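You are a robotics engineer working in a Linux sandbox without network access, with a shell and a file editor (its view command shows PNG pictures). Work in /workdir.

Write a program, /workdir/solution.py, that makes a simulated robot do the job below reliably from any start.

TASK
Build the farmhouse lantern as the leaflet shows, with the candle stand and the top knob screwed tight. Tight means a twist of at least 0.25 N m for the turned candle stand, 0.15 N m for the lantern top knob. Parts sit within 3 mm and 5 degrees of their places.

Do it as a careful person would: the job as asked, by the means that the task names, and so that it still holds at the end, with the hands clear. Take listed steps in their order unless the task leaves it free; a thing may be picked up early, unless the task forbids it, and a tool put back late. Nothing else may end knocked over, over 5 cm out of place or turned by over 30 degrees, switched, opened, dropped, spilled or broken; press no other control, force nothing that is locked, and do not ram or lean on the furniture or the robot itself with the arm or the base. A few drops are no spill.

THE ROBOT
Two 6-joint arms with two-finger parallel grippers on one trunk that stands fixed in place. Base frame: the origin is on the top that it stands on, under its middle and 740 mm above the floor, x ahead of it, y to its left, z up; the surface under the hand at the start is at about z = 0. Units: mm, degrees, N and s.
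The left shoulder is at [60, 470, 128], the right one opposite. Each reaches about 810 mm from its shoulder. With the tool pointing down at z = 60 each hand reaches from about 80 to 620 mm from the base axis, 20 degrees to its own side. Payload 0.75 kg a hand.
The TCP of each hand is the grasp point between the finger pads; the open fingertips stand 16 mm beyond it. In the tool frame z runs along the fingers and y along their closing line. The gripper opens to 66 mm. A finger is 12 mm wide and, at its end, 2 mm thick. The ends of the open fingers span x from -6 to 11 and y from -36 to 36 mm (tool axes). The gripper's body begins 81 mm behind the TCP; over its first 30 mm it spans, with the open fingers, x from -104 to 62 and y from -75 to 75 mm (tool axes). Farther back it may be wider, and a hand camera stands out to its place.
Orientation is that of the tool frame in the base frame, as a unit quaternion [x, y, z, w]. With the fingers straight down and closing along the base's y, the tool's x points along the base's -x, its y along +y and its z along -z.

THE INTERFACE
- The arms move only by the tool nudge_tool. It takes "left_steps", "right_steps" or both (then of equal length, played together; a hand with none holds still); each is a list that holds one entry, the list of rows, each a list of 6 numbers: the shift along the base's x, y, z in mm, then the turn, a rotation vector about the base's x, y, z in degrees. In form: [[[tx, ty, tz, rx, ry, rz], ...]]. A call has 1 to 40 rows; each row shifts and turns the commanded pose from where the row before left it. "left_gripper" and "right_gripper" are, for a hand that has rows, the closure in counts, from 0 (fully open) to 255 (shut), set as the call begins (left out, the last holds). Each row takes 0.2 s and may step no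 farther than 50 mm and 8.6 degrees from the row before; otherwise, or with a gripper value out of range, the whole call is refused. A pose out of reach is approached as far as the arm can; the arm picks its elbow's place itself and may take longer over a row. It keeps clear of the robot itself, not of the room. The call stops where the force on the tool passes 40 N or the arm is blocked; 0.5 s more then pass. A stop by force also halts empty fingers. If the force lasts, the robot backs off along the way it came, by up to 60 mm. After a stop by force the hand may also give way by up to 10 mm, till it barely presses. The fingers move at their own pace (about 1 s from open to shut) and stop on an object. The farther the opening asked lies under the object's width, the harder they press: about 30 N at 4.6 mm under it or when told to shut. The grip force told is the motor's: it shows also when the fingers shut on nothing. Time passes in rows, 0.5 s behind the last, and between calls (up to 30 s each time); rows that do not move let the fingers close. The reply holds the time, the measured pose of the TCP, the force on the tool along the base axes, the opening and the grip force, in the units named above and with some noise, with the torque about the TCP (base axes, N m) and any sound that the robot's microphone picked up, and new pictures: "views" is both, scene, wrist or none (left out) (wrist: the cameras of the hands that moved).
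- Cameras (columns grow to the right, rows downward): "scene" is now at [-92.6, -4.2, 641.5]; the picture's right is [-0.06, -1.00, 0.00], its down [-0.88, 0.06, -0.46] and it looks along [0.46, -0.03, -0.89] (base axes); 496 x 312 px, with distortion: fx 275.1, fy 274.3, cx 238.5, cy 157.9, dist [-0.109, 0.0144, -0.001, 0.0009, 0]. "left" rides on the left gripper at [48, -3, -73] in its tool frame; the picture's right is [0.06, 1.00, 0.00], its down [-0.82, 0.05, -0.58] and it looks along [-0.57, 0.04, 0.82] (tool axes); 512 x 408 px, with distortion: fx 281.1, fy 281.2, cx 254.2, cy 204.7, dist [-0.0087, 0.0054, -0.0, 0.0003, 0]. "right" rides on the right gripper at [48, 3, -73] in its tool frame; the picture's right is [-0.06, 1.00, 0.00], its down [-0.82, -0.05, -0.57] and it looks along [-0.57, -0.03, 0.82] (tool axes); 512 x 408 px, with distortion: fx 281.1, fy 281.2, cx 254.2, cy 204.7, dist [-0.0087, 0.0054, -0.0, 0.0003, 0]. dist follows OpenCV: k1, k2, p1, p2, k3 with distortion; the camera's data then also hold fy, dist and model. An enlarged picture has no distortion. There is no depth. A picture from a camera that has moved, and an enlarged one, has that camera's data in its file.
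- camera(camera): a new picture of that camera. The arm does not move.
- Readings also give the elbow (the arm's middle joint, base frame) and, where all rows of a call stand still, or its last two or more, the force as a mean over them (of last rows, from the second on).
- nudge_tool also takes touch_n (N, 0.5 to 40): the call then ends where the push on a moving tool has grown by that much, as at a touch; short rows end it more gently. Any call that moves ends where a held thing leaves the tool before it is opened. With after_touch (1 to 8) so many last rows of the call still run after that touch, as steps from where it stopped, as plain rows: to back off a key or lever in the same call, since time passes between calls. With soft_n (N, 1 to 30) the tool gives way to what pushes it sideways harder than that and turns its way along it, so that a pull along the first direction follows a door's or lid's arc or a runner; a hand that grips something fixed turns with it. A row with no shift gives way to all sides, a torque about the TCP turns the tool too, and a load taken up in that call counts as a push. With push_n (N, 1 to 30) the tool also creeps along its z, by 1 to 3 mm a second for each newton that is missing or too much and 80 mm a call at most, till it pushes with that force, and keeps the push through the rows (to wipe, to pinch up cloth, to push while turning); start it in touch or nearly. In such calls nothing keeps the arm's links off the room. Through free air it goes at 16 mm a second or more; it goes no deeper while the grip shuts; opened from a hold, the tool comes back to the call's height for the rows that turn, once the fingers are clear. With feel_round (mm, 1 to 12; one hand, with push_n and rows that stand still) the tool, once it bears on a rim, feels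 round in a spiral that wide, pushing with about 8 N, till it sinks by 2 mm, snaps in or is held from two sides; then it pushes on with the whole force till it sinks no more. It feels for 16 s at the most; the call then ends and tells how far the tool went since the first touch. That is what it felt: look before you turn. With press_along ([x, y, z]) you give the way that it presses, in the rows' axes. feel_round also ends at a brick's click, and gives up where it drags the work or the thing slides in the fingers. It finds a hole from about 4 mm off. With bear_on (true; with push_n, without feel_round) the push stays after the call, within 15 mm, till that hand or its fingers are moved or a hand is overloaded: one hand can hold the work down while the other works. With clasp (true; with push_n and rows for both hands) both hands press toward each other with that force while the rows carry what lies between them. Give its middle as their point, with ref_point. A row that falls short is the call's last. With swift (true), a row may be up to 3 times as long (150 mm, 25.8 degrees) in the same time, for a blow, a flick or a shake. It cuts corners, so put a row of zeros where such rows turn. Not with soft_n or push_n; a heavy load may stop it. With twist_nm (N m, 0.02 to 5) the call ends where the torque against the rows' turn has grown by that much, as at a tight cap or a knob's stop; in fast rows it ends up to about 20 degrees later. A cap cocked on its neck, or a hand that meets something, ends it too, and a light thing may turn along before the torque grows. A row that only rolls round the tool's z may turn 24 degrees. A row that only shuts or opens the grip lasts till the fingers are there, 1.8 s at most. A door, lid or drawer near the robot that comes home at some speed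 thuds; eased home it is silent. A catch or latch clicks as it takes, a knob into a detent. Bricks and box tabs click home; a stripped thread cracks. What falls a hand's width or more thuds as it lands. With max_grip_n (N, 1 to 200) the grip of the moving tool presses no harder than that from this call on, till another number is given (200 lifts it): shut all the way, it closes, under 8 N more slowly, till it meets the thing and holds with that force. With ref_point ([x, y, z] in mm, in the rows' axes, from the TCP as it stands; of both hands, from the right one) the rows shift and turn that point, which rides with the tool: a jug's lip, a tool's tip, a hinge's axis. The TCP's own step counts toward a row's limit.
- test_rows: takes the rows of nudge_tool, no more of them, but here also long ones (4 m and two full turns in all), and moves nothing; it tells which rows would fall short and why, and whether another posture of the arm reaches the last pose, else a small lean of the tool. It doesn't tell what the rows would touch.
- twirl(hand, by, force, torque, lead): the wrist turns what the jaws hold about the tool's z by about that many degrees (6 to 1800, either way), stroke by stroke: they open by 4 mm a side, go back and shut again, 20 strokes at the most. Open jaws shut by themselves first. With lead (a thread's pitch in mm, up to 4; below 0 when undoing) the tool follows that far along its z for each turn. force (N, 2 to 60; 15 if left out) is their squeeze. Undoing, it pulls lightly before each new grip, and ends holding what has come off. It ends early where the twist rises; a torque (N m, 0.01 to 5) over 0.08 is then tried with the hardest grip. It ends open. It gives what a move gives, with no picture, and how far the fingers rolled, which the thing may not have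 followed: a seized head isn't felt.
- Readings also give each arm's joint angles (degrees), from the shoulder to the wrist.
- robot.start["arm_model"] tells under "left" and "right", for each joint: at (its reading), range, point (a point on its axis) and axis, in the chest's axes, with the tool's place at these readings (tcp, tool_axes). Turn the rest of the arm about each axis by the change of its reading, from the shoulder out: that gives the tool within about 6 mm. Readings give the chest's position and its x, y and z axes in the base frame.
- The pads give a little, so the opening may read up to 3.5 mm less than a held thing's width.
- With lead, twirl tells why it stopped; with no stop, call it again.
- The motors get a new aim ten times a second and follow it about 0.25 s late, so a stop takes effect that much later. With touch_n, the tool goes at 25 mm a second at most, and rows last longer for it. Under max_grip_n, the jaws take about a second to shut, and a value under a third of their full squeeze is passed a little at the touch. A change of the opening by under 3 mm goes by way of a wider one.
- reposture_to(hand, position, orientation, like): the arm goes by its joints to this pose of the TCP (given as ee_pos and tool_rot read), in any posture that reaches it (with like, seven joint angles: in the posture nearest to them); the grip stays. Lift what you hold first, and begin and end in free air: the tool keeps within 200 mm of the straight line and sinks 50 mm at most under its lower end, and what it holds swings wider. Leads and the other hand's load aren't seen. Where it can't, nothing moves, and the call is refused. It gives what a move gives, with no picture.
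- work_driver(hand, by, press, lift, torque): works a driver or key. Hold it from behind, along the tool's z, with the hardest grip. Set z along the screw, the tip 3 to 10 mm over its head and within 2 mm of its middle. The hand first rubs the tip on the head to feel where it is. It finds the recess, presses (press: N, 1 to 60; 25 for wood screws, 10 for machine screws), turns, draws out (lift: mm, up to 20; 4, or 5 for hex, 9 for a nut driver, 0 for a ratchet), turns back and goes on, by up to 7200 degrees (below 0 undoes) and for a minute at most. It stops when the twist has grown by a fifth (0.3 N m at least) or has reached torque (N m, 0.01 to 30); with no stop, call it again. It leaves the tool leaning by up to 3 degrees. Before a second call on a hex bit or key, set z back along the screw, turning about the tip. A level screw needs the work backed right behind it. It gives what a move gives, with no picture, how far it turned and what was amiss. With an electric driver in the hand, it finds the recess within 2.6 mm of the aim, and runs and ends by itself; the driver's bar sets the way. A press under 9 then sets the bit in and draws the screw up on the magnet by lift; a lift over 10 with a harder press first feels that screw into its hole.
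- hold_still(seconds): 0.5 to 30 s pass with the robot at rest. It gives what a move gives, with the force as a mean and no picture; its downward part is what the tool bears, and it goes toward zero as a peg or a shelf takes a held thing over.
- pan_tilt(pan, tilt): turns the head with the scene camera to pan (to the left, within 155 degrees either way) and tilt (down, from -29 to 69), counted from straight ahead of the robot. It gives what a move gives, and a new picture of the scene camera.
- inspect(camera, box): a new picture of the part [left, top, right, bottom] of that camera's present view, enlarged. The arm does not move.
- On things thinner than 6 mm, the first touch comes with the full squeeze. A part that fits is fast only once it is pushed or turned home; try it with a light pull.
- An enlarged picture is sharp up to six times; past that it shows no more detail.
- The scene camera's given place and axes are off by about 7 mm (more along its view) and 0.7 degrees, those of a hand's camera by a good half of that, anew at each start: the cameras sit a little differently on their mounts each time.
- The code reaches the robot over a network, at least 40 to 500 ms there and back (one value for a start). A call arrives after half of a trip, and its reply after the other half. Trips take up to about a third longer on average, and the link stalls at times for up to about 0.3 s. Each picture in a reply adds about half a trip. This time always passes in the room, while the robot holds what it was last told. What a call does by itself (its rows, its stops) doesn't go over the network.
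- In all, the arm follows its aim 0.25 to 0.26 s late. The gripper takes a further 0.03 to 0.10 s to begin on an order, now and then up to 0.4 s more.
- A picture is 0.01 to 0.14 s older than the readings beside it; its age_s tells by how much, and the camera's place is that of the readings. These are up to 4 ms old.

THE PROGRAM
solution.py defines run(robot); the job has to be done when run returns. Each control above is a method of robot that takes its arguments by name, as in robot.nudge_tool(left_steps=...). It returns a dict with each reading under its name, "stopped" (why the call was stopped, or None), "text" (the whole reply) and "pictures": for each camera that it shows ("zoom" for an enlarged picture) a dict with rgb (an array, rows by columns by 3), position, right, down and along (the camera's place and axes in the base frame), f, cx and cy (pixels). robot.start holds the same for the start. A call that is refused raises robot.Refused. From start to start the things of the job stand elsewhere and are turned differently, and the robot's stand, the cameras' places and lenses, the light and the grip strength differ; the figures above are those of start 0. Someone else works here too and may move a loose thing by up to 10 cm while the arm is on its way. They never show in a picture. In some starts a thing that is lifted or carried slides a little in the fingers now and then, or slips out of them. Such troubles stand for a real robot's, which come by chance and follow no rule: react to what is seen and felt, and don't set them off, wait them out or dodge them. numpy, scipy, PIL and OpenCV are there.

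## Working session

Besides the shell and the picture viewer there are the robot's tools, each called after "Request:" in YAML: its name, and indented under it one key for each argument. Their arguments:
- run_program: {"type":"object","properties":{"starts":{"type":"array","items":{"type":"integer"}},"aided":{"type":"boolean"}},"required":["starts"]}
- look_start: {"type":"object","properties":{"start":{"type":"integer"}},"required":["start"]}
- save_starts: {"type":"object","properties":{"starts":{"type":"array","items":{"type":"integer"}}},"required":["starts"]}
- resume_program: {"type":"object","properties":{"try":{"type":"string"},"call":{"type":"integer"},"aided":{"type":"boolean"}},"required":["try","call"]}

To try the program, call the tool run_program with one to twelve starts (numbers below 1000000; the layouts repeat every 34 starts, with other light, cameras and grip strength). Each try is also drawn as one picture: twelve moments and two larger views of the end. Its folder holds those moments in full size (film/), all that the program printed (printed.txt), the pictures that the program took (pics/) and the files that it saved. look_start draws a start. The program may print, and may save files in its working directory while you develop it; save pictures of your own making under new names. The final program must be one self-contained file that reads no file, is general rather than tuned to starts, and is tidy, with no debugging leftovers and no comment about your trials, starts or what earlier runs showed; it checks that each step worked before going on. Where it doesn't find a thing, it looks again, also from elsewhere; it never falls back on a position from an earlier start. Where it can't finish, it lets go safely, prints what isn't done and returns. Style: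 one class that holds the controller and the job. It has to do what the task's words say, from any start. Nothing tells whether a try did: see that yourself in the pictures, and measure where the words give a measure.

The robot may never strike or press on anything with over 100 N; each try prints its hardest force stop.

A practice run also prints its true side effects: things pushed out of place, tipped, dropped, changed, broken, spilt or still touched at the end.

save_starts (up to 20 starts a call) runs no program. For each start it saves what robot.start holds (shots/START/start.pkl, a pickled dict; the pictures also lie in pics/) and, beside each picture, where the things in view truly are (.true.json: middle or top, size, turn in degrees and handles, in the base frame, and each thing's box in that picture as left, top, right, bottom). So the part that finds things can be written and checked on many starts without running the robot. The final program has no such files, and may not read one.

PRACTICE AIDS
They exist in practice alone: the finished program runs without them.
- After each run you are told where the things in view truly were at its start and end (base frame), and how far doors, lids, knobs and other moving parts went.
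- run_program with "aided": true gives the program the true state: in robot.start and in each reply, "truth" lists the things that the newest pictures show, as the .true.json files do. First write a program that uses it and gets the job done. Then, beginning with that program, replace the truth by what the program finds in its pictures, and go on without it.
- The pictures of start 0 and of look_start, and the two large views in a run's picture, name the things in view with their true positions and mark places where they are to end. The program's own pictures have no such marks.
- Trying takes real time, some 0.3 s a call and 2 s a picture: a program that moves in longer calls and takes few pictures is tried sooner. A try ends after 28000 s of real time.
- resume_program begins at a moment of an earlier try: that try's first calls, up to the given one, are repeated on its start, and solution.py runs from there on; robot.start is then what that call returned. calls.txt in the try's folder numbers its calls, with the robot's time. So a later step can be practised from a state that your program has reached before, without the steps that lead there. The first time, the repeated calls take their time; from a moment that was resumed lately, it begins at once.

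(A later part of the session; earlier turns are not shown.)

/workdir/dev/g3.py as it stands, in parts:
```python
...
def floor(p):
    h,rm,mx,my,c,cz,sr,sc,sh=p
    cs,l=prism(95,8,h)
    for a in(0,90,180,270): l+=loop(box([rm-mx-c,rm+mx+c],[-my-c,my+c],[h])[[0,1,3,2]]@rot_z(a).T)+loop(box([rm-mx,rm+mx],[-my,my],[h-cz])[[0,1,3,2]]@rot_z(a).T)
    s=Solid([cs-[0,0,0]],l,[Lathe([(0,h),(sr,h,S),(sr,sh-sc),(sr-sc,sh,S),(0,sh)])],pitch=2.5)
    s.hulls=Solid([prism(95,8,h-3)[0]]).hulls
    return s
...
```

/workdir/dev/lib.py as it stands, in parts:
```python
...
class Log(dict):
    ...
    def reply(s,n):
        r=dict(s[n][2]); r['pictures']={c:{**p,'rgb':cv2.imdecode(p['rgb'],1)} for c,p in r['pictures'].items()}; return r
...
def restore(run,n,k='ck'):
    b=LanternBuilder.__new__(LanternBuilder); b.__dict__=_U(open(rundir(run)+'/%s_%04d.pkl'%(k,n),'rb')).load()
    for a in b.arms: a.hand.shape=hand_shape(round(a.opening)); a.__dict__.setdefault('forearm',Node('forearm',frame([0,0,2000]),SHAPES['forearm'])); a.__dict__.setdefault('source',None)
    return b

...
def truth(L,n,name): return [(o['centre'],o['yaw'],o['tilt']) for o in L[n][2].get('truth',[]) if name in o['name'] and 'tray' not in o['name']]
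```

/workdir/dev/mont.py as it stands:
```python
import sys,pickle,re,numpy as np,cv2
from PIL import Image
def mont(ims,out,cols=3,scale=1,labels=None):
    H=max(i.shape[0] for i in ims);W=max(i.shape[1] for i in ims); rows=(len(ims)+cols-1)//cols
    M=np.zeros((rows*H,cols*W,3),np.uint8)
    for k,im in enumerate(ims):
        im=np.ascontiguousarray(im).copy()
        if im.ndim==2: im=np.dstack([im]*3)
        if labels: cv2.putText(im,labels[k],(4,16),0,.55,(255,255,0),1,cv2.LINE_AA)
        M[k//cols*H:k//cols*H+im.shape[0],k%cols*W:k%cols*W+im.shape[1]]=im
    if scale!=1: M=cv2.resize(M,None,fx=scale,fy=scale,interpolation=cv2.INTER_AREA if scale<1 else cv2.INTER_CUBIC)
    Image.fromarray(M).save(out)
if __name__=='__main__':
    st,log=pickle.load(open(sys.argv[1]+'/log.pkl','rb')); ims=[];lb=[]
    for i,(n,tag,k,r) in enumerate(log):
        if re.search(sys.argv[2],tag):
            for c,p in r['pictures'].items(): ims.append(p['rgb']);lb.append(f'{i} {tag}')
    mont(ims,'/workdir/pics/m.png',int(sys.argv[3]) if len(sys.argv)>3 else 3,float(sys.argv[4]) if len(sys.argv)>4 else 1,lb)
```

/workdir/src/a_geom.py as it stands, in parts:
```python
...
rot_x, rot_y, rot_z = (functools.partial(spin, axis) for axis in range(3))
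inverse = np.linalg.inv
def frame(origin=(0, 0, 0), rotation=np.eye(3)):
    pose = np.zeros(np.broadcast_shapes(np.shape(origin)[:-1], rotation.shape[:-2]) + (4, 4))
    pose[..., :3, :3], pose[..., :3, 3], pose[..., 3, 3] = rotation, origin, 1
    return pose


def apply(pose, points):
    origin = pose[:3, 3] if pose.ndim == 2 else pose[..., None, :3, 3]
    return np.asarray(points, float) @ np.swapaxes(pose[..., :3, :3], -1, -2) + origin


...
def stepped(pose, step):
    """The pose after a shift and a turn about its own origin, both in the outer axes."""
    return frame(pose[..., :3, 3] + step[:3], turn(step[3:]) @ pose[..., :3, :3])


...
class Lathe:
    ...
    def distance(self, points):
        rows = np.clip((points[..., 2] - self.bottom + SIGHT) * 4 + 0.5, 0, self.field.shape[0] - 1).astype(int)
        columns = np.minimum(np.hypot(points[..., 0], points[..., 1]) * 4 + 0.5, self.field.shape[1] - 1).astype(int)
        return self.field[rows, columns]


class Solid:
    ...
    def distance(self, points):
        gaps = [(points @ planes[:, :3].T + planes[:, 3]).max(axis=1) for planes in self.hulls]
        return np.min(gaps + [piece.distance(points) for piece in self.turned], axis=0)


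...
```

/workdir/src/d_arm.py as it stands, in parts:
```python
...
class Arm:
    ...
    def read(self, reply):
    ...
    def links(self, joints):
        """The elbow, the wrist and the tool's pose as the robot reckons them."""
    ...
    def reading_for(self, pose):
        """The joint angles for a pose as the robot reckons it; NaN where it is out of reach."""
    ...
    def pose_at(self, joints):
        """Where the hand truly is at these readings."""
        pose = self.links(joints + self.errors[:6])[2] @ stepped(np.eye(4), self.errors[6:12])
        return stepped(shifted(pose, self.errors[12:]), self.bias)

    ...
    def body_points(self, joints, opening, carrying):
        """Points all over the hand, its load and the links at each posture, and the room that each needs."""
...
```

```bash
cd /workdir && cat dev/harness.py dev/x5.py dev/lib.py dev/tr.sh dev/ov.py dev/replay.py dev/t11.py dev/p1.py
```

```text
# ================================================================ development harness
import os, pickle, time, sys, glob, traceback
np.set_printoptions(precision=1, suppress=True, linewidth=200)
_NAMES={'lantern floor':'floor','small glass dish':'dish','flameless votive':'votive','glass chimney':'chimney','lantern rib':'rib','lantern crown block':'block','tin lantern roof':'roof','boxwood ring':'ring','large spacer bead':'bead','turned candle stand':'stand','lantern top knob':'knob','lantern rib tray':'tray','lantern parts tray':'tray','lantern leaflet':'leaflet'}
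class _P(pickle.Pickler):
    def persistent_id(s,o):
        if isinstance(o,type) and o.__name__ in('Node','Arm','View'): return ('c',o.__name__)
        if isinstance(o,(Lathe,Solid)): return ('s',next((k for k,v in SHAPES.items() if v is o),None))
class _U(pickle.Unpickler):
    def persistent_load(s,p): return globals()[p[1]] if p[0]=='c' else SHAPES.get(p[1])
def _draw(view,outs):
    im=view.rgb.copy()
    for o in outs:
        if not len(o.points): continue
        px=view.project(apply(o.body.pose,o.points))[0] if not hasattr(o,'px') else o.px
        for (u,v),w in zip(px,o.w): cv2.circle(im,(int(u*16),int(v*16)),11,(0,255,0) if w>.3 else (255,0,0),-1,cv2.LINE_AA,4)
    return im
class Tap:
    def __init__(s,robot,n=0):
        s.r=robot; s.start=robot.start; s.n=n; s.f=open('log.pkl','wb'); s.t=robot.start.get('time_s',0); s.truth={}; s.ov={}; s.last=robot.start
        s.out=open('trace.txt','w'); os.makedirs('ov',exist_ok=True); s.dump('start',{},robot.start); s.t0=time.time(); s.b=None; s.m=[]
    def dump(s,name,k,r):
        q=dict(r); q['pictures']={c:{**p,'rgb':cv2.imencode('.png',p['rgb'],[cv2.IMWRITE_PNG_COMPRESSION,1])[1]} for c,p in r['pictures'].items()}
        pickle.dump((s.n,name,k,q),s.f); s.f.flush()
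        seen={}
        for o in r.get('truth') or []: seen.setdefault(_NAMES.get(o['name'],o['name']),[]).append(o)
        s.truth.update(seen)
    def say(s,*a): print('%4d %5.0fs'%(s.n,s.t),*a,file=s.out,flush=True)
    def flush(s):
        for v,outs in s.ov.items(): cv2.imwrite('ov/%04d.jpg'%getattr(v,'n',s.n),_draw(v,list(outs.values())[-14:])[...,::-1],[cv2.IMWRITE_JPEG_QUALITY,92])
        s.ov={}
    def __getattr__(s,name):
        if name=='Refused': return s.r.Refused
        def f(**k):
            if name!='inspect': s.flush()
            r=getattr(s.r,name)(**k); s.n+=1; s.t=r.get('time_s',s.t); s.dump(name,k,r)
            if 'left_ee_pos' in r: s.last=r
            extra=[l for l in r['text'].split('\n') if not l.startswith(('left','right','time_s','chest','head','truth'))]
            if name!='inspect' and (r['stopped'] or extra): s.say('   !!',name,'|'.join(extra).replace('; the commanded pose is now the measured one','')[:300])
            return r
        return f
_fit=fit
def fit(pairs,free,*a,**k):
    outs=_fit(pairs,free,*a,**k)
    for o in outs:
        if len(o.points):
            o.px=o.view.project(apply(o.body.pose,o.points))[0]; o.w=o.misses(.5)[1] if o.found is not None else np.zeros(len(o.px))
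            TAP.ov.setdefault(o.view,{})[o.body]=o
    TAP.outs=outs
    return outs
_vinit=View.__init__
def _vi(s,*a): _vinit(s,*a); s.n=TAP.n
View.__init__=_vi
def _short(a):
    if isinstance(a,(Arm,Node)): return a.name
    if isinstance(a,np.floating): return '%.2f'%a
    if isinstance(a,np.ndarray): return str(a[:3,3]) if a.shape==(4,4) else str(a) if a.size<=8 else 'arr'
    if isinstance(a,(list,tuple)): return '('+','.join(map(_short,a[:6]))+')'
    if isinstance(a,float): return '%.2f'%a
    if isinstance(a,(View,dict,Outline)): return '.'
    return str(a)[:30]
def _sup(): return ' '.join('%s:%s %.2f/%d'%(o.view.camera.name[0],o.body.name[:3],o.support,len(o.points)) for o in TAP.outs if len(o.points)>15)
def _true(b):
    "true offset of a body's box middle from the floor's axis, against the believed one"
    T=TAP.truth
    if b.name not in T or 'floor' not in T: return ''
    c=b.shape.corners; m=apply(b.pose,(c.min(0)+c.max(0))/2)-TAP.b.floor.place
    o=min(T[b.name],key=lambda o:np.linalg.norm(np.array(o['centre'])-np.array(T['floor'][0]['centre'])*[1,1,0]-m))
    return 'rel %s true %s tilt %.1f/%s yaw %s'%(m,np.array(o['centre'])-np.array(T['floor'][0]['centre'])*[1,1,0],lean_of(b.pose),o['tilt'],o['yaw'])
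def _trace(name,after=None):
    f=getattr(LanternBuilder,name,None)
    if f is None: return
    def g(s,*a,**k):
        t=time.process_time(); n=TAP.n; pre={x:x.local for x in s.bodies}
        try: r=f(s,*a,**k)
        except Mishap as e: TAP.say(name,*map(_short,a),'MISHAP',e); raise
        if name=='best_carry' and sys._getframe(1).f_code.co_name=='best_turn': return r
        TAP.say(name,*map(_short,a[:4]),'->',_short(r) if r is not None and name not in('observe',) else '','[%d calls %.1fs]'%(TAP.n-n,time.process_time()-t),after(s,a,r,pre) if after else '')
        return r
    setattr(LanternBuilder,name,g)
def _mv(b,pre): return b.drift(pre[b]) if b in pre else ''
_trace('travel',lambda s,a,r,p:a[0].joints)
_trace('settle',lambda s,a,r,p:step_between(a[1],a[0].hand.pose))
_trace('sight_floor',lambda s,a,r,p:(step_between(a[0].hand.pose,r) if r is not None else '',_sup()))
_trace('sight_part',lambda s,a,r,p:'moved %s %s like %.2f'%(_mv(a[1],p),_sup(),s.likeness(TAP.outs[0])))
_trace('sight_load',lambda s,a,r,p:'moved %s %s w %.1f match %s'%(_mv(a[0].load,p),_sup(),a[0].opening,'%.0f %.0f'%(TAP.m[-13],TAP.m[-1]) if len(TAP.m)>12 else ''))
_match=match
def match(o):
    m=_match(o); TAP.m=TAP.m[-20:]+[m]; return m
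_trace('observe',lambda s,a,r,p:'bias %s body %s\n             %s\n             %s'%(a[0].bias,_mv(a[1],p),_sup(),_true(a[1])))
_trace('lower',lambda s,a,r,p:'xy %s F %s %s'%(apply(inverse(a[1].pose),a[0].load.place)[:2],a[0].force,_true(a[0].load)))
_trace('wiggle',lambda s,a,r,p:'xy %s F %s %s'%(apply(inverse(a[1].pose),a[0].load.place)[:2],a[0].force,_true(a[0].load)))
_trace('grip',lambda s,a,r,p:(a[0].opening,a[0].squeeze))
_trace('swing',lambda s,a,r,p:'%s %s F %s T %s'%(a[0].joints,a[0].hand.place,a[0].force,(a[0].torque*100).round()))
_trace('turn_floor',lambda s,a,r,p:'%s floor %s'%(_raw('stand'),_raw('floor')))
_trace('stroke',lambda s,a,r,p:'%s floor %s'%(_raw(a[0].name),_raw('floor')))
_trace('look_at_floor',lambda s,a,r,p:'%s %.1f %s'%(s.floor.place[:2],heading_of(s.floor.pose[:3,0]),_sup()))
def _raw(n): return ' '.join('%s y%s t%s'%(o['centre'],o['yaw'],o['tilt']) for o in TAP.truth.get(n,[]))
for _n in('survey','best_carry','best_stroke','best_turn','seated','pick','put','screw','relocate','calibrate_cameras','resurvey','clear_hands','set_down','locate'): _trace(_n)
def checkpoint(b,tag):
    with open('ck_%04d.pkl'%TAP.n,'wb') as f: _P(f).dump({k:v for k,v in b.__dict__.items() if k!='robot'})
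    TAP.say('==== CHECKPOINT',tag,'real %.0fs'%(time.time()-TAP.t0))
_work=LanternBuilder.work_on
def _w(b,name):
    n=len(b.undone()); _work(b,name)
    if len(b.undone())<n or name in SCREWS: checkpoint(b,name)
LanternBuilder.work_on=_w
def run(robot):
    global TAP
    TAP=Tap(robot,RESUME[1] if RESUME else 0)
    if RESUME:
        b=LanternBuilder.__new__(LanternBuilder); b.__dict__=_U(open('/workdir/runs/%s/ck_%04d.pkl'%RESUME,'rb')).load(); b.robot=TAP
        for a in b.arms: a.hand.shape=hand_shape(round(a.opening)); a.__dict__.setdefault('forearm',Node('forearm',frame([0,0,2000]),SHAPES['forearm'])); a.__dict__.setdefault('source',None)
        b.__dict__.setdefault('tight',[x for x in b.built if x.name=='stand'])
        if 'left_ee_pos' in robot.start:
            for a in b.arms:
                j=a.joints; a.read(robot.start)
                if np.abs(j-a.joints).max()>2.5: print('RESUME MISMATCH',j,a.joints); return
    else: b=LanternBuilder(TAP)
    TAP.b=b
    try: main(b)
    except Exception as e: print("EXC",repr(e)); TAP.say(traceback.format_exc()[-1500:])
    finally: TAP.flush(); TAP.say('END real %.0fs cpu %.0fs'%(time.time()-TAP.t0,time.process_time()))
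def main(b):
    if not RESUME: b.prepare(); checkpoint(b,'prepared')
    b.assemble(); b.clear_hands(); print('DONE')
import os
os.environ["OMP_NUM_THREADS"]=os.environ["OPENBLAS_NUM_THREADS"]="1"
import glob,pickle,sys
exec(compile("".join(open(_f).read() for _f in sorted(glob.glob("/workdir/src/*.py"))),"/workdir/dev/all.py","exec"))
from mont import mont
np.set_printoptions(precision=2,suppress=True,linewidth=170)
def campose(p): 
    R=np.c_[p['right'],p['down'],p['along']]; u,s,v=np.linalg.svd(R); return frame(p['position'],u@v)
def load(run,start='*'):
    return pickle.load(open(glob.glob(f'/workdir/runs/{run:03d}_start{start}/log.pkl')[0],'rb'))
def tagged(log,tag):
    return [r for n,t,k,r in log if t==tag and r['pictures']][0]
def mkview(r,cam=None):
    p=list(r['pictures'].values())[0]; return View(p,cam or Node('cam',campose(p)))
def draw(view,outs,k=1,gam=1):
    im=cv2.resize(view.rgb,None,fx=k,fy=k,interpolation=cv2.INTER_CUBIC)
    if gam!=1: im=(255*(im/255.)**gam).astype(np.uint8)
    for o in outs:
        if o.view is not view or not len(o.points): continue
        px=view.project(apply(o.body.pose,o.points))[0]
        w=o.misses(.5)[1] if o.found is not None else np.ones(len(px))
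        for (u,v),ww in zip((px+.5)*k-.5,w): cv2.circle(im,(int(u*16),int(v*16)),14,(0,255,0) if ww>.3 else (255,0,0),-1,cv2.LINE_AA,4)
    return im
def shapefit(make,p0,sig,items,rounds=(1.5,1,.6,.4,.3,.3),verbose=True):
    "items: (view, body, free). Refits the shape's parameters along with the poses."
    p0=np.array(p0,float); p=p0.copy(); sig=np.broadcast_to(np.array(sig,float),p.shape); act=np.flatnonzero(sig>0)
    def edges_like(ref,shape,eye):
        def cp(a,b):
            for k in('ring','ring_angle','side','side_share','line','share'):
                if hasattr(a,k): setattr(b,k,getattr(a,k))
            for x,y in zip(getattr(a,'turned',[]),getattr(b,'turned',[])): cp(x,y)
        cp(ref,shape); return shape.edges(eye)[0]
    for w in rounds:
        sh=make(p); alts=[make(p+np.eye(len(p))[j]*.02) for j in act]; outs=[]
        n=len(act)+6*len(items); A=np.zeros((n,n)); b=np.zeros(n)
        A[range(len(act)),range(len(act))]=1/sig[act]**2; b[:len(act)]=-(p-p0)[act]/sig[act]**2
        for i,(v,body,fr) in enumerate(items):
            body.shape=sh; o=fit([(v,body)],{body:fr},widths=(w,))[0]; o=Outline(v,body); o.search(2*w); outs.append(o)
            m,wt=o.misses(w); P,ways=o.gradients(); eye=apply(inverse(body.pose),v.camera.place); J=np.zeros((len(m),n))
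            for j,a in enumerate(alts): J[:,j]=((edges_like(sh,a,eye)[o.index]-o.points)@body.pose[:3,:3].T*ways).sum(1)/.02
            s=len(act)+6*i; J[:,s:s+6]=np.c_[ways,np.radians(np.cross(P-body.place,ways))]
            wt=wt/(.15**2+(.5/o.scale)**2)*.3; A+=(J.T*wt)@J; b+=J.T@(wt*m); A[range(s,s+6),range(s,s+6)]+=1/np.array(fr,float)**2
        d=np.linalg.solve(A,b); p[act]+=d[:len(act)]
        for i,(v,body,fr) in enumerate(items): body.pose=stepped(body.pose,d[len(act)+6*i:][:6])
    sd=np.zeros(len(p)); sd[act]=np.sqrt(np.diag(np.linalg.inv(A)))[:len(act)]
    outs=[]
    for v,body,fr in items: body.shape=make(p); outs+=fit([(v,body)],{body:fr},widths=(.35,))
    if verbose: print(p,'\n sd',sd,'\n support',[round(o.support,2) for o in outs])
    return p,outs
def undist(p):
    if 'dist' not in p: return p
    K=np.array([[p['f'],0,p['cx']],[0,p['fy'],p['cy']],[0,0,1]]); K2=K.copy(); K2[1,1]=p['f']
    q=dict(p); q['rgb']=cv2.undistort(p['rgb'],K,np.array(p['dist']),None,K2); return q
def toolpose(r,h): return frame(r[h+'_ee_pos'],Rotation.from_quat(r[h+'_tool_rot']).as_matrix())
def mount(r,h): return inverse(toolpose(r,h))@campose(r['pictures'][h])
class Lines:
    def __init__(s,sh): s.edges=sh.edges
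    def hides(s,P,e): return np.zeros(len(P),bool)
def rundir(run): return glob.glob('/workdir/runs/%03d_start%s'%(int(str(run).split('_')[0]),(str(run).split('_')+['*'])[1]))[0]
class Log(dict):
    def __init__(s,run):
        s.dir=rundir(run); f=open(s.dir+'/log.pkl','rb')
        while 1:
            try: n,name,k,r=pickle.load(f)
            except EOFError: break
            s[n]=(name,k,r)
    def reply(s,n):
        r=dict(s[n][2]); r['pictures']={c:{**p,'rgb':cv2.imdecode(p['rgb'],1)} for c,p in r['pictures'].items()}; return r
    def pic(s,n): return list(s.reply(n)['pictures'].values())[0]
class _U(pickle.Unpickler):
    def persistent_load(s,p): return globals()[p[1]] if p[0]=='c' else SHAPES.get(p[1])
def restore(run,n,k='ck'):
    b=LanternBuilder.__new__(LanternBuilder); b.__dict__=_U(open(rundir(run)+'/%s_%04d.pkl'%(k,n),'rb')).load()
    for a in b.arms: a.hand.shape=hand_shape(round(a.opening)); a.__dict__.setdefault('forearm',Node('forearm',frame([0,0,2000]),SHAPES['forearm'])); a.__dict__.setdefault('source',None)
    return b

class Fake:
    "gives the logged replies from call n on"
    def __init__(s,L,n): s.L,s.n=L,n-1
    def __getattr__(s,name):
        def f(**k):
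            s.n+=1; assert s.L[s.n][0]==name,(s.n,name); return s.L.reply(s.n)
        return f
def truth(L,n,name): return [(o['centre'],o['yaw'],o['tilt']) for o in L[n][2].get('truth',[]) if name in o['name'] and 'tray' not in o['name']]
#!/bin/bash
# tr.sh RUN pattern [from to] : filtered trace
f=$(ls -d /workdir/runs/$(printf %03d $((10#${1%%_*})))_start${2:-*} | head -1)/trace.txt
awk -v a=${4:-0} -v b=${5:-99999} '{ if ($2 ~ /s$/ && $1+0>0) n=$1+0; if (n>=a && n<=b) print }' $f | grep -E "$3" | sed -E 's/\[[0-9]+ calls [0-9.]+s\]//; s/ +/ /g; s/\(3,0.40,3,2,5,0.01\)//; s/\(1,1,2,2,2,2\)//' | cut -c1-${W:-210}
from lib import *
run=rundir(sys.argv[1]); raw='raw' in sys.argv or 'enh' in sys.argv; ns=[int(a) for a in sys.argv[2:] if a.isdigit()]; sc=([float(a) for a in sys.argv[2:] if '.' in a]+[1])[0]
L=Log(sys.argv[1])
ims=[cv2.imread(f'{run}/ov/{n:04d}.jpg')[...,::-1] if not raw and os.path.exists(f'{run}/ov/{n:04d}.jpg') else L.pic(n)['rgb'] for n in ns]
if 'enh' in sys.argv: ims=[np.clip((i-np.percentile(i,25)*.7)*255/(np.percentile(i,93)-np.percentile(i,25)*.7),0,255).astype(np.uint8) for i in ims]
mont(ims,'/workdir/pics/m.png',min(len(ims),3) if len(ims)!=4 else 2,sc,[str(n) for n in ns])
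# replay.py RUN n n n : runs the try's own solution.py on its logged replies and saves the state just BEFORE call n as rk_n.pkl
import os,sys,glob,pickle,cv2,tempfile
os.environ["OMP_NUM_THREADS"]=os.environ["OPENBLAS_NUM_THREADS"]="1"
a=sys.argv[1].split('_'); d=glob.glob('/workdir/runs/%03d_start%s'%(int(a[0]),(a+['*'])[1]))[0]; want=set(map(int,sys.argv[2:]))
f=open(d+'/log.pkl','rb')
def nxt():
    n,name,k,r=pickle.load(f); r['pictures']={c:{**p,'rgb':cv2.imdecode(p['rgb'],1)} for c,p in r['pictures'].items()}; return n,name,r
G={'__name__':'sol'}; os.chdir(tempfile.mkdtemp()); exec(compile(open(d+'/solution.py').read(),'sol','exec'),G)
G['Tap'].dump=lambda s,name,k,r:None; G['Tap'].flush=lambda s:None; G['checkpoint']=lambda *a:None
class R:
    Refused=type('Refused',(Exception,),{})
    def __getattr__(s,name):
        def g(**k):
            n,nm,r=nxt(); assert nm==name,(n,nm,name)
            if n in want:
                with open(d+'/rk_%04d.pkl'%n,'wb') as o: G['_P'](o).dump({k:v for k,v in G['TAP'].b.__dict__.items() if k!='robot'})
                if n==max(want): os._exit(0)
            return r
        return g
r=R(); r.start=nxt()[2]; G['run'](r); print(open('trace.txt').read()[-600:])
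from lib import *
L=Log('023_3')
def report(b,arm,j,op):
    pts,sp=arm.body_points(j[None],op,True); pts=pts[0]; out=[('ground',pts[:,2].min().round(1))]
    for x in b.bodies:
        if x is arm.load: continue
        d=x.shape.distance(apply(inverse(x.pose),pts))
        if d.min()<25: out.append((x.name,d.min().round(1),apply(inverse(arm.pose_at(j)),pts[d.argmin()]).round()))
    print(j,out)
b=restore('023_3',324,'rk'); report(b,b.left,b.left.joints,13); print(180-lean_of(b.left.hand.pose))
b=restore('023_3',513,'rk'); print(L[512][2]['text'][:900]); report(b,b.right,b.right.joints,66); print(b.floor.place,heading_of(b.floor.pose[:3,0]),[heading_of(r.pose[:3,0]) for r in b.ribs],truth(L,511,'floor'),truth(L,511,'rib'))
b=restore('023_3',512,'rk'); print(b.right.aim,np.array(L[512][1]['right_steps'][0]).shape,b.right.opening)
# offline: rib feasibility per layout
from d4 import *
import json
def layout(k):
    st=pickle.load(open(f'/workdir/shots/{k}/start.pkl','rb')); b=LanternBuilder(type('R',(),{'start':st})); T={}
    for f in glob.glob(f'/workdir/shots/{k}/pics/*.true.json'):
        J=json.load(open(f)); J=J if isinstance(J,list) else J.get('things',J)
        for o in J: T[(o['name'],round(o['centre'][1]/20))]=o
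    for o in T.values():
        n=NAMES[o['name']]; x=Node(n,truepose(n,o),SHAPES[n])
        if n=='floor': b.floor=x; b.built=[x]
        elif n in('tray','leaflet'): b.fixtures.append(x)
        else: b.loose.append(x)
    return b
def stack(b,names):
    for n in names:
        x=([y for y in b.loose if y.name==n] or [Node(n,frame(),SHAPES[n])])[0]; b.forget(x); P=PARTS[n]; x.pose=b.part(P.support).pose@frame(P.seat*UP); b.built.append(x)
if __name__=='__main__':
  for k in range(17):
    b=layout(k); stack(b,STEPS[:4]); ribs=[x for x in b.loose if x.name=='rib']; r=ribs[0]; t=time.time()
    M=b.floor.pose@turned([0,90,180,270])@frame([74,0,9]); pk=b.pick_costs(b.left,r,r.pose)[0]; dr=grasps('rib')[1]; out=[]
    for i in range(4):
        a=(pk+1.5*b.put_costs(b.left,r,M[i])[0]+dr).min(); keep=list(b.built); b.built+=[Node('rib',M[j],SHAPES['rib']) for j in range(4) if j!=i]
        c=(pk+1.5*b.put_costs(b.left,r,M[i])[0]+dr).min(); e=[b.put_costs(x,r,M[i]).min() for x in b.arms]; b.built=keep; out.append('%4.0f: %4.1f %4.1f (%3.1f %3.1f)'%(heading_of(M[i][:3,0]),a,c,*e))
    print(k,b.floor.place[:2],' | '.join(out),'%.1fs'%(time.time()-t),len(b.fixtures),flush=True)
```

```bash
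cd /workdir && W=260 dev/tr.sh 23 3 '.' 480 520 | grep -v 'stops so far' | head -70
```

```text
 481 898s settle left [126.4 -62. 90. ] 2.00 [52.3 5.9 27.2] -> [-0.2 0.9 -2. 0.4 0.2 0.2]
 484 898s observe left rib  -> bias [ 1.3 3.6 -1.5 -0.1 0.3 -0.4] body [ 0.4 -0. 0.4 -0.1 -0. 0. ]
 l:flo 0.71/49 l:flo 0.76/49 s:flo 0.82/210 l:dis 0.69/81 l:dis 0.68/81 s:dis 0.80/145 l:sta 0.81/70 l:sta 0.81/70 s:sta 0.61/193 s:vot 0.38/109 s:chi 0.60/210 s:rib 0.96/158 l:rib 0.82/133 l:rib 0.83/133 s:rib 0.78/212
 rel [-33.6 31.5 132.3] true [-32. 32. 131.] tilt 0.4/1 yaw 140.0
 485 902s settle left [126.7 -60.3 87.6] 1.00 [51.9 5.9 27.5] -> [-0.2 0.5 0.6 0.1 -0. -0.1]
 487 905s sight_load left -> moved [ 0. -0. 0. -1.4 0.3 -0. ] l:rib 0.83/118 w 13.0 match 77 75
 487 905s lower left rib 11 0.06 -> 16.05 xy [-0.1 1.5] F [-0.2 2.4 1.6] rel [-32.8 29. 121.4] true [-32. 30. 120.] tilt 1.3/1 yaw 138.0
 489 908s sight_load left -> moved [ 0. -0.1 0. -0.2 0.1 -0. ] l:rib 0.77/101 w 13.0 match 64 65
 489 908s lower left rib -5.00 0.15 -> 0.88 xy [0. 1.5] F [2.1 2.1 2.8] rel [-34.2 30.3 106.8] true [-34. 31. 106.] tilt 0.3/0 yaw 137.0
 490 910s grip left 22.40 -> (22.4, 0.1)
 494 912s observe left rib (0.20,0.20,2,1,1,1) -> bias [ 1.9 4. -2. -0.7 0.9 -1.1] body [0.5 0.2 0.7 0.8 0.9 1.7]
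 l:flo 0.56/112 l:flo 0.56/117 s:flo 0.79/281 l:dis 0.41/189 l:dis 0.44/210 s:dis 0.71/171 l:sta 0.69/117 l:sta 0.71/117 s:sta 0.61/208 s:vot 0.39/97 s:chi 0.69/248 s:rib 0.91/195 l:rib 0.86/177 l:rib 0.86/177 s:rib 0.63/202
 rel [-32.4 29.9 106.3] true [-33. 30. 106.] tilt 1.2/1 yaw 137.0
 494 912s seated left rib rib 0.00 -> True 
 494 912s put left rib -> 
 494 912s ==== CHECKPOINT rib real 891s
 494 912s locate rib -> rib 
 497 912s look_at_floor -> 3.87 [ 164.2 -124.1] -42.5 s:flo 0.66/323 s:sta 0.46/215
 497 912s best_turn rib -> 105 
 497 912s best_stroke stand 105 -> (right,[ 1.3 -7.5 53.4],70) 
 498 926s travel left [ 20.3 -36.4 102.5 -3.6 104.5 19.1] -> [ 19.4 -35.6 100.1 -3.5 106.1 19.6]
 499 933s travel right [ 90.9 -16.9 148.4 -84.6 25.2 107.4] 66 -> [ 90.6 -16.7 149.1 -85.5 25. 108.1]
 500 933s sight_part right stand 5 () -> . moved [-0.9 1.8 1.2 0.2 0.1 1.6] r:sta 0.94/268 like 0.23
 503 939s settle right [ 160.8 -128.8 87.1] 1.50 -> [-0.1 1.3 0.8 0.2 -0.1 -0. ]
 504 941s grip right 0 -> (57.0, 21.6)
 505 947s swing right [37.1 0. 39.9] 77 1.00 -> [ 97.3 23.6 101. -48.5 85.4 132.9] [ 166.8 -101.9 85.8] F [-1.3 -0.7 0.4] T [ 1. -23. 34.]
 506 948s grip right 66 -> (65.6, 0.0)
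 510 950s look_at_floor -> 6.68 [ 167.8 -102.7] -102.4 s:flo 0.75/127
 510 950s turn_floor 105 -> [161.0, -99.0, 60.0] y32.0 t0 floor [161.0, -99.0, 22.0] y78.0 t0
 510 950s locate rib -> rib 
 511 950s look_at_floor -> 0.11 [ 167.9 -102.7] -102.6 s:flo 0.68/127
 511 950s best_turn rib -> 60 
 511 950s best_stroke stand 60 -> (right,[-0. 8.7 52. ],60) 
 512 958s travel right [ 47.5 28.6 94.7 45.5 95.9 -129.4] 66 MISHAP the right arm met something on its way
 512 958s turn_floor 60 MISHAP the right arm met something on its way
 513 959s grip right 66 -> (65.8, 0.0)
 514 961s travel right [-20.3 -36.4 102.5 3.6 104.5 -19.1] MISHAP no free way for the right arm
 514 961s clear_hands MISHAP no free way for the right arm
 515 966s grip right 66 -> (65.9, 0.0)
 517 974s travel right [-20.3 -36.4 102.5 3.6 104.5 -19.1] -> [-22. -35.7 100.7 5.1 105.7 -19.9]
 517 974s clear_hands -> 
 520 974s look_at_floor -> 19.38 [164.2 -83.7] -117.4 s:flo 0.53/356 s:sta 0.69/275
```

```bash
cd /workdir/dev && cat > t12.py <<'E'
from lib import *
L=Log('023_3')
for n in range(490,516):
    name,k,r=L[n]
    print(n,name,r.get('stopped'),truth(L,n,'floor'),truth(L,n,'stand'),[ (np.round(c),y,t) for c,y,t in truth(L,n,'rib')] if n in(495,500,505,510,511) else '', r.get('right_joint angles') if name!='inspect' else '')
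E
python3 t12.py | cut -c1-330
```

```text
490 nudge_tool None [([159.0, -121.0, 22.0], 137.0, 0)] [([159.0, -121.0, 60.0], 91.0, 0)]  [-18.6, -36.5, 0.0, 101.9, 3.6, 104.5, -17.2]
491 nudge_tool None [([159.0, -121.0, 22.0], 137.0, 0)] [([159.0, -121.0, 60.0], 91.0, 0)]  [-18.6, -36.5, 0.0, 101.9, 3.6, 104.5, -17.2]
492 inspect None [([159.0, -121.0, 22.0], 137.0, 0)] [([159.0, -121.0, 60.0], 91.0, 0)]  
493 inspect None [([159.0, -121.0, 22.0], 137.0, 0)] [([159.0, -121.0, 60.0], 91.0, 0)]  
494 inspect None [([159.0, -121.0, 22.0], 137.0, 0)] [([159.0, -121.0, 60.0], 91.0, 0)]  
495 inspect None [([159.0, -121.0, 22.0], 137.0, 0)] [([159.0, -121.0, 60.0], 91.0, 0)] [(array([370., 316.,  13.]), -90.0, 90), (array([126., -91., 106.]), 137.0, 1), (array([355., 244.,  20.]), -170.0, 110), (array([189., -89., 106.]), 47.0, 1)] 
496 inspect None [([159.0, -121.0, 22.0], 137.0, 0)] [([159.0, -121.0, 60.0], 91.0, 0)]  
497 inspect None [([159.0, -121.0, 22.0], 137.0, 0)] [([159.0, -121.0, 60.0], 91.0, 0)]  
498 nudge_tool None [([159.0, -121.0, 22.0], 137.0, 0)] [([159.0, -121.0, 60.0], 91.0, 0)]  [-18.6, -36.5, 0.0, 101.9, 3.6, 104.5, -17.2]
499 nudge_tool None [([159.0, -121.0, 22.0], 137.0, 0)] [([159.0, -121.0, 60.0], 91.0, 0)]  [90.6, -16.6, 0.0, 149.0, -85.5, 25.0, 108.1]
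500 inspect None [([159.0, -121.0, 22.0], 137.0, 0)] [([159.0, -121.0, 60.0], 91.0, 0)] [(array([370., 316.,  13.]), -90.0, 90), (array([126., -91., 106.]), 137.0, 1), (array([355., 244.,  20.]), -170.0, 110), (array([189., -89., 106.]), 47.0, 1)] 
501 nudge_tool None [([159.0, -121.0, 22.0], 137.0, 0)] [([159.0, -121.0, 60.0], 91.0, 0)]  [86.7, -9.8, 0.0, 146.7, -101.5, 21.1, 121.4]
502 nudge_tool None [([159.0, -121.0, 22.0], 137.0, 0)] [([159.0, -121.0, 60.0], 91.0, 0)]  [86.7, -9.4, 0.0, 146.7, -102.1, 21.2, 121.8]
503 nudge_tool None [([159.0, -121.0, 22.0], 137.0, 0)] [([159.0, -121.0, 60.0], 91.0, 0)]  [86.5, -9.5, 0.0, 146.4, -102.6, 21.0, 122.3]
504 nudge_tool None [([159.0, -121.0, 22.0], 137.0, 0)] [([159.0, -121.0, 60.0], 92.0, 0)]  [86.3, -9.6, 0.0, 146.3, -102.3, 20.8, 121.8]
505 nudge_tool None [([161.0, -101.0, 22.0], 79.0, 0)] [([161.0, -101.0, 60.0], 33.0, 0)] [(array([370., 316.,  13.]), -90.0, 90), (array([174., -55., 107.]), 80.0, 3), (array([355., 244.,  20.]), -170.0, 110), (array([ 204., -109.,  106.]), -11.0, 1)] [97.3, 23.7, 0.0, 100.9, -48.5, 85.3, 132.9]
506 nudge_tool None [([161.0, -99.0, 22.0], 78.0, 0)] [([161.0, -99.0, 60.0], 32.0, 0)]  [97.5, 24.0, 0.0, 100.6, -48.5, 86.3, 132.4]
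507 nudge_tool None [([161.0, -99.0, 22.0], 78.0, 0)] [([161.0, -99.0, 60.0], 32.0, 0)]  [101.6, 25.0, 0.0, 94.0, -47.3, 93.7, 130.3]
508 inspect None [([161.0, -99.0, 22.0], 78.0, 0)] [([161.0, -99.0, 60.0], 32.0, 0)]  
509 inspect None [([161.0, -99.0, 22.0], 78.0, 0)] [([161.0, -99.0, 60.0], 32.0, 0)]  
510 inspect None [([161.0, -99.0, 22.0], 78.0, 0)] [([161.0, -99.0, 60.0], 32.0, 0)] [(array([370., 316.,  13.]), -90.0, 90), (array([172., -56., 106.]), 78.0, 1), (array([355., 244.,  20.]), -170.0, 110), (array([ 205., -108.,  106.]), -12.0, 1)] 
511 inspect None [([161.0, -99.0, 22.0], 78.0, 0)] [([161.0, -99.0, 60.0], 32.0, 0)] [(array([370., 316.,  13.]), -90.0, 90), (array([172., -56., 106.]), 78.0, 1), (array([355., 244.,  20.]), -170.0, 110), (array([ 205., -108.,  106.]), -12.0, 1)] 
512 nudge_tool stopped in row 19 (right hand): the arm was blocked (hand on something outside); the commanded pose is now the measured one [([165.0, -108.0, 25.0], 79.0, 3)] [([167.0, -108.0, 63.0], 33.0, 3)]  [83.0, 24.5, 0.0, 92.7, -17.2, 95.6, 53.3]
513 nudge_tool None [([165.0, -108.0, 25.0], 79.0, 3)] [([167.0, -108.0, 63.0], 33.0, 3)]  [83.1, 24.6, 0.0, 92.7, -17.2, 95.6, 53.5]
514 nudge_tool None [([156.0, -83.0, 24.0], 61.0, 2)] [([157.0, -83.0, 62.0], 15.0, 2)]  [85.1, 27.0, 0.0, 81.5, -16.7, 105.3, 52.2]
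515 nudge_tool None [([156.0, -82.0, 24.0], 60.0, 1)] [([156.0, -82.0, 62.0], 14.0, 1)]  [85.1, 27.0, 0.0, 81.5, -16.7, 105.3, 52.2]
```

```bash
cd /workdir/dev && cat > t12.py <<'E'
from lib import *
L=Log('023_3')
b=restore('023_3',494)
b.floor.pose=frame([167.9,-102.7,0],rot_z(-102.6))
def report(b,arm,j,op):
    pts,sp=arm.body_points(j[None],op,True); pts=pts[0]; out=[('ground',pts[:,2].min().round(1))]
    for x in b.bodies:
        if x is arm.load: continue
        d=x.shape.distance(apply(inverse(x.pose),pts))
        if d.min()<25: out.append((x.name,d.min().round(1),apply(inverse(arm.pose_at(j)),pts[d.argmin()]).round(),pts[d.argmin()].round()))
    print(j,arm.pose_at(j)[:3,3],out)
a=b.right; a.read(L.reply(507)); print(a.joints,a.bias,a.errors)
rows=np.array(L[512][1]['right_steps'][0]); print(len(rows))
P=a.links(a.joints)[2]
for i,r in enumerate(rows):
    P=stepped(P,r); j=a.reading_for(P)-0
    print(i,end=' '); report(b,a,j,66)
a.read(L.reply(512)); report(b,a,a.joints,66); print(L[512][2]['text'][:1200])
print([ (r.place, ) for r in b.ribs])
E
python3 t12.py | cut -c1-250
```

```text
[101.53  24.93  94.07 -47.3   93.79 130.3 ] [0.75 1.43 0.05 0.24 0.14 0.02] [-0.86 -0.26  0.03  2.73 -0.4  -4.08 -0.27 -0.19  0.9  -0.11  0.   -0.    3.6  -4.42  0.16]
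40
0 [101.24  24.95  94.08 -46.79  93.8  128.89] [136.06 -91.1  111.03] [('ground', np.float64(91.9)), ('pole', np.float64(-15.8), array([  24.,   32., -215.]), array([-32.,  -2., 219.])), ('stand', np.float32(15.6), array([ 9., 33., 16.]), array([151.,
1 [100.26  25.33  94.14 -45.18  93.96 124.61] [138.98 -95.78 105.36] [('ground', np.float64(83.5)), ('pole', np.float64(-10.8), array([  24.,   32., -215.]), array([-25.,  -1., 214.])), ('stand', np.float32(8.2), array([-2., 33., 16.]), array([160., 
2 [ 99.08  25.73  94.21 -43.17  94.   118.97] [ 141.9  -101.03   98.7 ] [('ground', np.float64(73.6)), ('pole', np.float64(-4.9), array([  24.,   32., -215.]), array([-18.,  -1., 209.])), ('stand', np.float32(-0.8), array([-2., 33., 15.]), array([161
3 [ 97.91  25.82  94.28 -41.15  94.05 113.33] [ 144.46 -106.07   94.1 ] [('ground', np.float64(66.2)), ('pole', np.float64(1.5), array([  24.,   32., -215.]), array([-11.,  -1., 207.])), ('stand', np.float32(-4.5), array([-2., 33., 16.]), array([162.
4 [ 96.73  25.9   94.35 -39.13  94.1  107.68] [ 146.68 -111.     89.78] [('ground', np.float64(59.4)), ('pole', np.float64(8.0), array([  24.,   32., -215.]), array([ -4.,  -2., 205.])), ('floor', np.float64(24.0), array([ 9., 33., 15.]), array([154.
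5 [ 95.54  25.98  94.43 -37.09  94.14 101.96] [ 148.61 -115.85   85.59] [('ground', np.float64(53.1)), ('pole', np.float64(14.6), array([  24.,   32., -215.]), array([  3.,  -3., 204.])), ('floor', np.float64(17.5), array([ 9., 33., 15.]), array([153
6 [ 94.35  26.06  94.5  -35.04  94.19  96.24] [ 150.23 -120.55   81.59] [('ground', np.float64(47.5)), ('pole', np.float64(21.3), array([  24.,   32., -215.]), array([ 10.,  -5., 203.])), ('floor', np.float64(11.5), array([-2., 36., 16.]), array([161
7 [ 93.16  26.14  94.53 -33.    94.23  90.52] [ 151.54 -124.89   77.88] [('ground', np.float64(42.7)), ('floor', np.float64(6.6), array([-2., 36., 16.]), array([ 159., -102.,   47.])), ('dish', np.float32(8.2), array([ 18.,  49., -15.]), array([126.,
8 [ 91.97  26.22  94.55 -30.94  94.28  84.78] [ 152.58 -128.94   74.41] [('ground', np.float64(38.5)), ('floor', np.float64(8.0), array([-2., 36., 16.]), array([ 157., -108.,   42.])), ('dish', np.float32(5.0), array([ 18.,  49., -15.]), array([124.,
9 [ 90.76  26.3   94.56 -28.87  94.33  78.99] [ 153.37 -132.81   71.12] [('ground', np.float64(35.0)), ('floor', np.float64(7.0), array([ 9., 36., 16.]), array([ 145., -118.,   35.])), ('dish', np.float32(2.2), array([ 9., 36., 16.]), array([ 145., -
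10 [ 89.56  26.39  94.58 -26.8   94.38  73.2 ] [ 153.93 -136.44   68.03] [('ground', np.float64(32.1)), ('floor', np.float64(4.1), array([ 9., 36., 16.]), array([ 142., -124.,   32.])), ('dish', np.float32(-0.8), array([ 9., 36., 16.]), array([ 142.,
11 [ 88.36  26.47  94.59 -24.73  94.42  67.41] [ 154.27 -139.83   65.15] [('ground', np.float64(30.0)), ('floor', np.float64(2.0), array([ 9., 36., 16.]), array([ 139., -129.,   30.])), ('dish', np.float32(-1.5), array([-2., 36., 16.]), array([ 148.,
12 [ 87.14  26.55  94.6  -22.65  94.47  61.59] [ 154.42 -142.98   62.47] [('ground', np.float64(27.8)), ('floor', np.float64(-0.2), array([-2., 36., 16.]), array([ 145., -128.,   28.])), ('dish', np.float32(-1.0), array([ 2., 39.,  8.]), array([ 138.
13 [ 85.93  26.63  94.62 -20.56  94.52  55.74] [ 154.4  -145.87   60.  ] [('ground', np.float64(25.9)), ('floor', np.float64(-2.1), array([-2., 36., 15.]), array([ 141., -132.,   26.])), ('dish', np.float32(-1.8), array([-5., 36.,  8.]), array([ 142.
14 [ 84.71  26.71  94.63 -18.47  94.56  49.9 ] [ 154.22 -148.48   57.75] [('ground', np.float64(24.7)), ('floor', np.float64(-3.3), array([-2., 36., 15.]), array([ 137., -136.,   25.])), ('dish', np.float32(-1.8), array([-1., 42.,  0.]), array([ 130.
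15 [ 83.49  26.79  94.65 -16.38  94.61  44.05] [ 153.93 -150.8    55.72] [('ground', np.float64(24.2)), ('floor', np.float64(-3.8), array([-2., 36., 16.]), array([ 134., -140.,   24.])), ('dish', np.float32(-1.2), array([-11.,  52., -22.]), array([ 1
16 [ 82.27  26.88  94.66 -14.28  94.66  38.17] [ 153.52 -152.84   53.9 ] [('ground', np.float64(24.3)), ('floor', np.float64(-3.7), array([-2., 36., 16.]), array([ 130., -143.,   24.])), ('dish', np.float32(-1.5), array([-8., 34.,  0.]), array([ 134.
17 [ 81.05  26.96  94.68 -12.18  94.71  32.29] [ 153.05 -154.57   52.32] [('ground', np.float64(24.9)), ('floor', np.float64(-3.1), array([-2., 36., 16.]), array([ 127., -146.,   25.])), ('dish', np.float32(-1.2), array([-11.,  35.,  -7.]), array([ 1
18 [ 79.82  27.04  94.69 -10.07  94.76  26.4 ] [ 152.52 -156.     50.96] [('ground', np.float64(26.1)), ('floor', np.float64(-1.9), array([-2., 36., 16.]), array([ 123., -149.,   26.])), ('dish', np.float32(0.5), array([-18.,  46., -22.]), array([ 12
19 [78.6  27.12 94.71 -7.97 94.8  20.51] [ 151.96 -157.12   49.84] [('ground', np.float64(27.8)), ('floor', np.float64(-0.2), array([-2., 36., 16.]), array([ 120., -151.,   28.])), ('dish', np.float32(4.1), array([-18.,  46., -22.]), array([ 120., -1
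20 [77.37 27.21 94.72 -5.86 94.85 14.61] [ 151.41 -157.93   48.95] [('ground', np.float64(30.0)), ('floor', np.float64(2.0), array([-2., 36., 16.]), array([ 118., -153.,   30.])), ('dish', np.float32(6.5), array([-18.,  36., -22.]), array([ 126., -11
21 [76.14 27.29 94.74 -3.75 94.9   8.7 ] [ 150.88 -158.44   48.29] [('ground', np.float64(32.5)), ('floor', np.float64(4.5), array([-2., 36., 15.]), array([ 115., -155.,   33.])), ('dish', np.float32(8.9), array([-18.,  36., -22.]), array([ 124., -12
22 [74.91 27.37 94.75 -1.64 94.95  2.8 ] [ 150.41 -158.64   47.87] [('ground', np.float64(33.0)), ('floor', np.float64(5.0), array([ -2., -36.,  15.]), array([ 182., -175.,   33.])), ('dish', np.float32(8.8), array([-18., -36., -22.]), array([ 193., 
23 [73.68 27.46 94.77  0.47 95.   -3.11] [ 150.02 -158.54   47.68] [('ground', np.float64(29.6)), ('floor', np.float64(1.6), array([ -2., -36.,  15.]), array([ 181., -173.,   30.])), ('dish', np.float32(5.5), array([-18., -36., -22.]), array([ 192., 
24 [72.45 27.54 94.78  2.58 95.04 -9.01] [ 149.73 -158.15   47.73] [('ground', np.float64(26.5)), ('floor', np.float64(-1.5), array([ -2., -36.,  15.]), array([ 180., -171.,   26.])), ('dish', np.float32(2.7), array([-18., -36., -22.]), array([ 191.,
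25 [ 71.22  27.62  94.79   4.7   95.09 -14.92] [ 149.58 -157.48   48.01] [('ground', np.float64(23.8)), ('floor', np.float64(-4.2), array([ -2., -36.,  15.]), array([ 178., -168.,   24.])), ('dish', np.float32(-0.5), array([-18., -46., -22.]), array(
26 [ 70.    27.71  94.81   6.81  95.14 -20.82] [ 149.57 -156.54   48.52] [('ground', np.float64(21.6)), ('floor', np.float64(-6.4), array([ -2., -36.,  15.]), array([ 176., -165.,   22.])), ('dish', np.float32(-1.0), array([-12., -35.,  -7.]), array(
27 [ 68.77  27.79  94.82   8.91  95.19 -26.71] [ 149.75 -155.34   49.26] [('ground', np.float64(19.9)), ('floor', np.float64(-8.1), array([ -2., -36.,  15.]), array([ 175., -162.,   20.])), ('dish', np.float32(-1.5), array([-21., -55., -30.]), array(
28 [ 67.55  27.87  94.84  11.02  95.24 -32.6 ] [ 150.13 -153.89   50.22] [('ground', np.float64(18.8)), ('floor', np.float64(-9.2), array([ -2., -36.,  16.]), array([ 173., -158.,   19.])), ('dish', np.float32(-1.8), array([-15., -55., -30.]), array(
29 [ 66.32  27.95  94.85  13.12  95.28 -38.48] [ 150.74 -152.21   51.41] [('ground', np.float64(18.3)), ('floor', np.float64(-9.7), array([ -2., -36.,  16.]), array([ 171., -153.,   18.])), ('dish', np.float32(-1.0), array([-26., -59., -44.]), array(
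30 [ 65.1   28.04  94.87  15.22  95.33 -44.36] [ 151.58 -150.32   52.81] [('ground', np.float64(18.3)), ('floor', np.float64(-9.7), array([ -2., -36.,  15.]), array([ 170., -148.,   18.])), ('dish', np.float32(-1.8), array([ -1., -34.,   0.]), array(
31 [ 63.88  28.12  94.88  17.31  95.38 -50.21] [ 152.69 -148.25   54.42] [('ground', np.float64(19.0)), ('floor', np.float64(-9.0), array([ -2., -36.,  16.]), array([ 168., -143.,   19.])), ('dish', np.float32(-2.0), array([  6., -34.,   0.]), array(
32 [ 62.66  28.2   94.9   19.4   95.43 -56.06] [ 154.07 -146.     56.24] [('ground', np.float64(20.4)), ('floor', np.float64(-7.6), array([ -2., -36.,  16.]), array([ 167., -138.,   20.])), ('dish', np.float32(-2.0), array([ -8., -36.,   0.]), array(
33 [ 61.45  28.28  94.91  21.49  95.47 -61.91] [ 155.75 -143.59   58.26] [('ground', np.float64(21.7)), ('floor', np.float64(-6.3), array([  9., -36.,  15.]), array([ 172., -142.,   22.])), ('dish', np.float32(-1.2), array([ 16., -35.,  -7.]), array(
34 [ 60.24  28.36  94.93  23.57  95.52 -67.73] [ 157.73 -141.06   60.48] [('ground', np.float64(23.3)), ('floor', np.float64(-4.7), array([  9., -36.,  15.]), array([ 171., -136.,   23.])), ('dish', np.float32(-2.0), array([ -1., -42.,   0.]), array(
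35 [ 59.03  28.44  94.94  25.65  95.57 -73.52] [ 160.03 -138.43   62.88] [('ground', np.float64(25.6)), ('floor', np.float64(-2.4), array([  9., -36.,  15.]), array([ 172., -130.,   26.])), ('dish', np.float32(-1.2), array([ -2., -33.,  16.]), array(
36 [ 57.82  28.53  94.96  27.72  95.62 -79.32] [ 162.66 -135.71   65.46] [('ground', np.float64(28.5)), ('floor', np.float64(0.5), array([  9., -36.,  16.]), array([ 172., -124.,   29.])), ('dish', np.float32(-1.2), array([  9., -33.,  16.]), array([
37 [ 56.62  28.61  94.97  29.79  95.66 -85.11] [ 165.63 -132.92   68.23] [('ground', np.float64(32.1)), ('floor', np.float64(1.6), array([ -5., -36.,   8.]), array([ 172., -106.,   43.])), ('dish', np.float32(-1.0), array([  9., -36.,  16.]), array([
38 [ 55.42  28.69  94.98  31.84  95.71 -90.85] [ 168.93 -130.12   71.15] [('ground', np.float64(36.3)), ('floor', np.float64(-1.0), array([ -2., -36.,  15.]), array([ 169., -104.,   42.])), ('dish', np.float32(2.7), array([ 18., -45., -17.]), array([
39 [ 54.23  28.77  95.    33.89  95.76 -96.58] [ 172.58 -127.31   74.23] [('ground', np.float64(41.1)), ('floor', np.float64(5.2), array([ -2., -36.,  16.]), array([171., -99.,  48.])), ('dish', np.float32(2.7), array([ 18., -49., -15.]), array([210.
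[ 83.03  24.49  92.76 -17.17  95.65  53.3 ] [ 160.43 -142.09   76.93] [('ground', np.float64(44.5)), ('floor', np.float64(16.5), array([-2., 36., 15.]), array([ 146., -126.,   45.])), ('dish', np.float32(1.3), array([ 9., 36., 15.]), array([ 137., -1
time_s: 957.9
left_ee_pos: [231.6, 518.2, 340.5]
left_tool_rot: [0.012, 0.996, 0.001, 0.089]
left_contact_force: [0.7, 0.7, 1.0]
left_torque: [-0.03, 0.02, 0.02]
left_grip_width: 22.4
left_gripper_force: 0.1
left_joint angles: [-19.4, -35.6, 0.0, 99.8, 3.4, 106.1, -19.6]
left_elbow: [-60.0, 426.3, 408.9]
right_ee_pos: [159.6, -138.4, 79.0]
right_tool_rot: [-0.27, 0.91, -0.314, 0.032]
right_contact_force: [-1.7, 1.7, 0.0]
right_torque: [-0.07, -0.21, 0.03]
right_grip_width: 65.9
right_gripper_force: 0.1
right_joint angles: [83.0, 24.5, 0.0, 92.7, -17.2, 95.6, 53.3]
right_elbow: [83.8, -290.6, 375.6]
right joints allow a turn about the tool's z of: [120.0, -220.0]
chest position: [0.1, 0.1, 128.1]
chest axes: [[1.0, 0.0, 0.0], [0.0, 1.0, 0.0], [0.0, 0.0, 1.0]]
head pan, tilt: [0.0, 57.9]
stops so far: 1
stopped in row 19 (right hand): the arm was blocked (hand on something outside); the commanded pose is now the measured one
[(array([ 240.71, -119.69,    6.37]),), (array([184.34, -30.88,   6.74]),)]
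```

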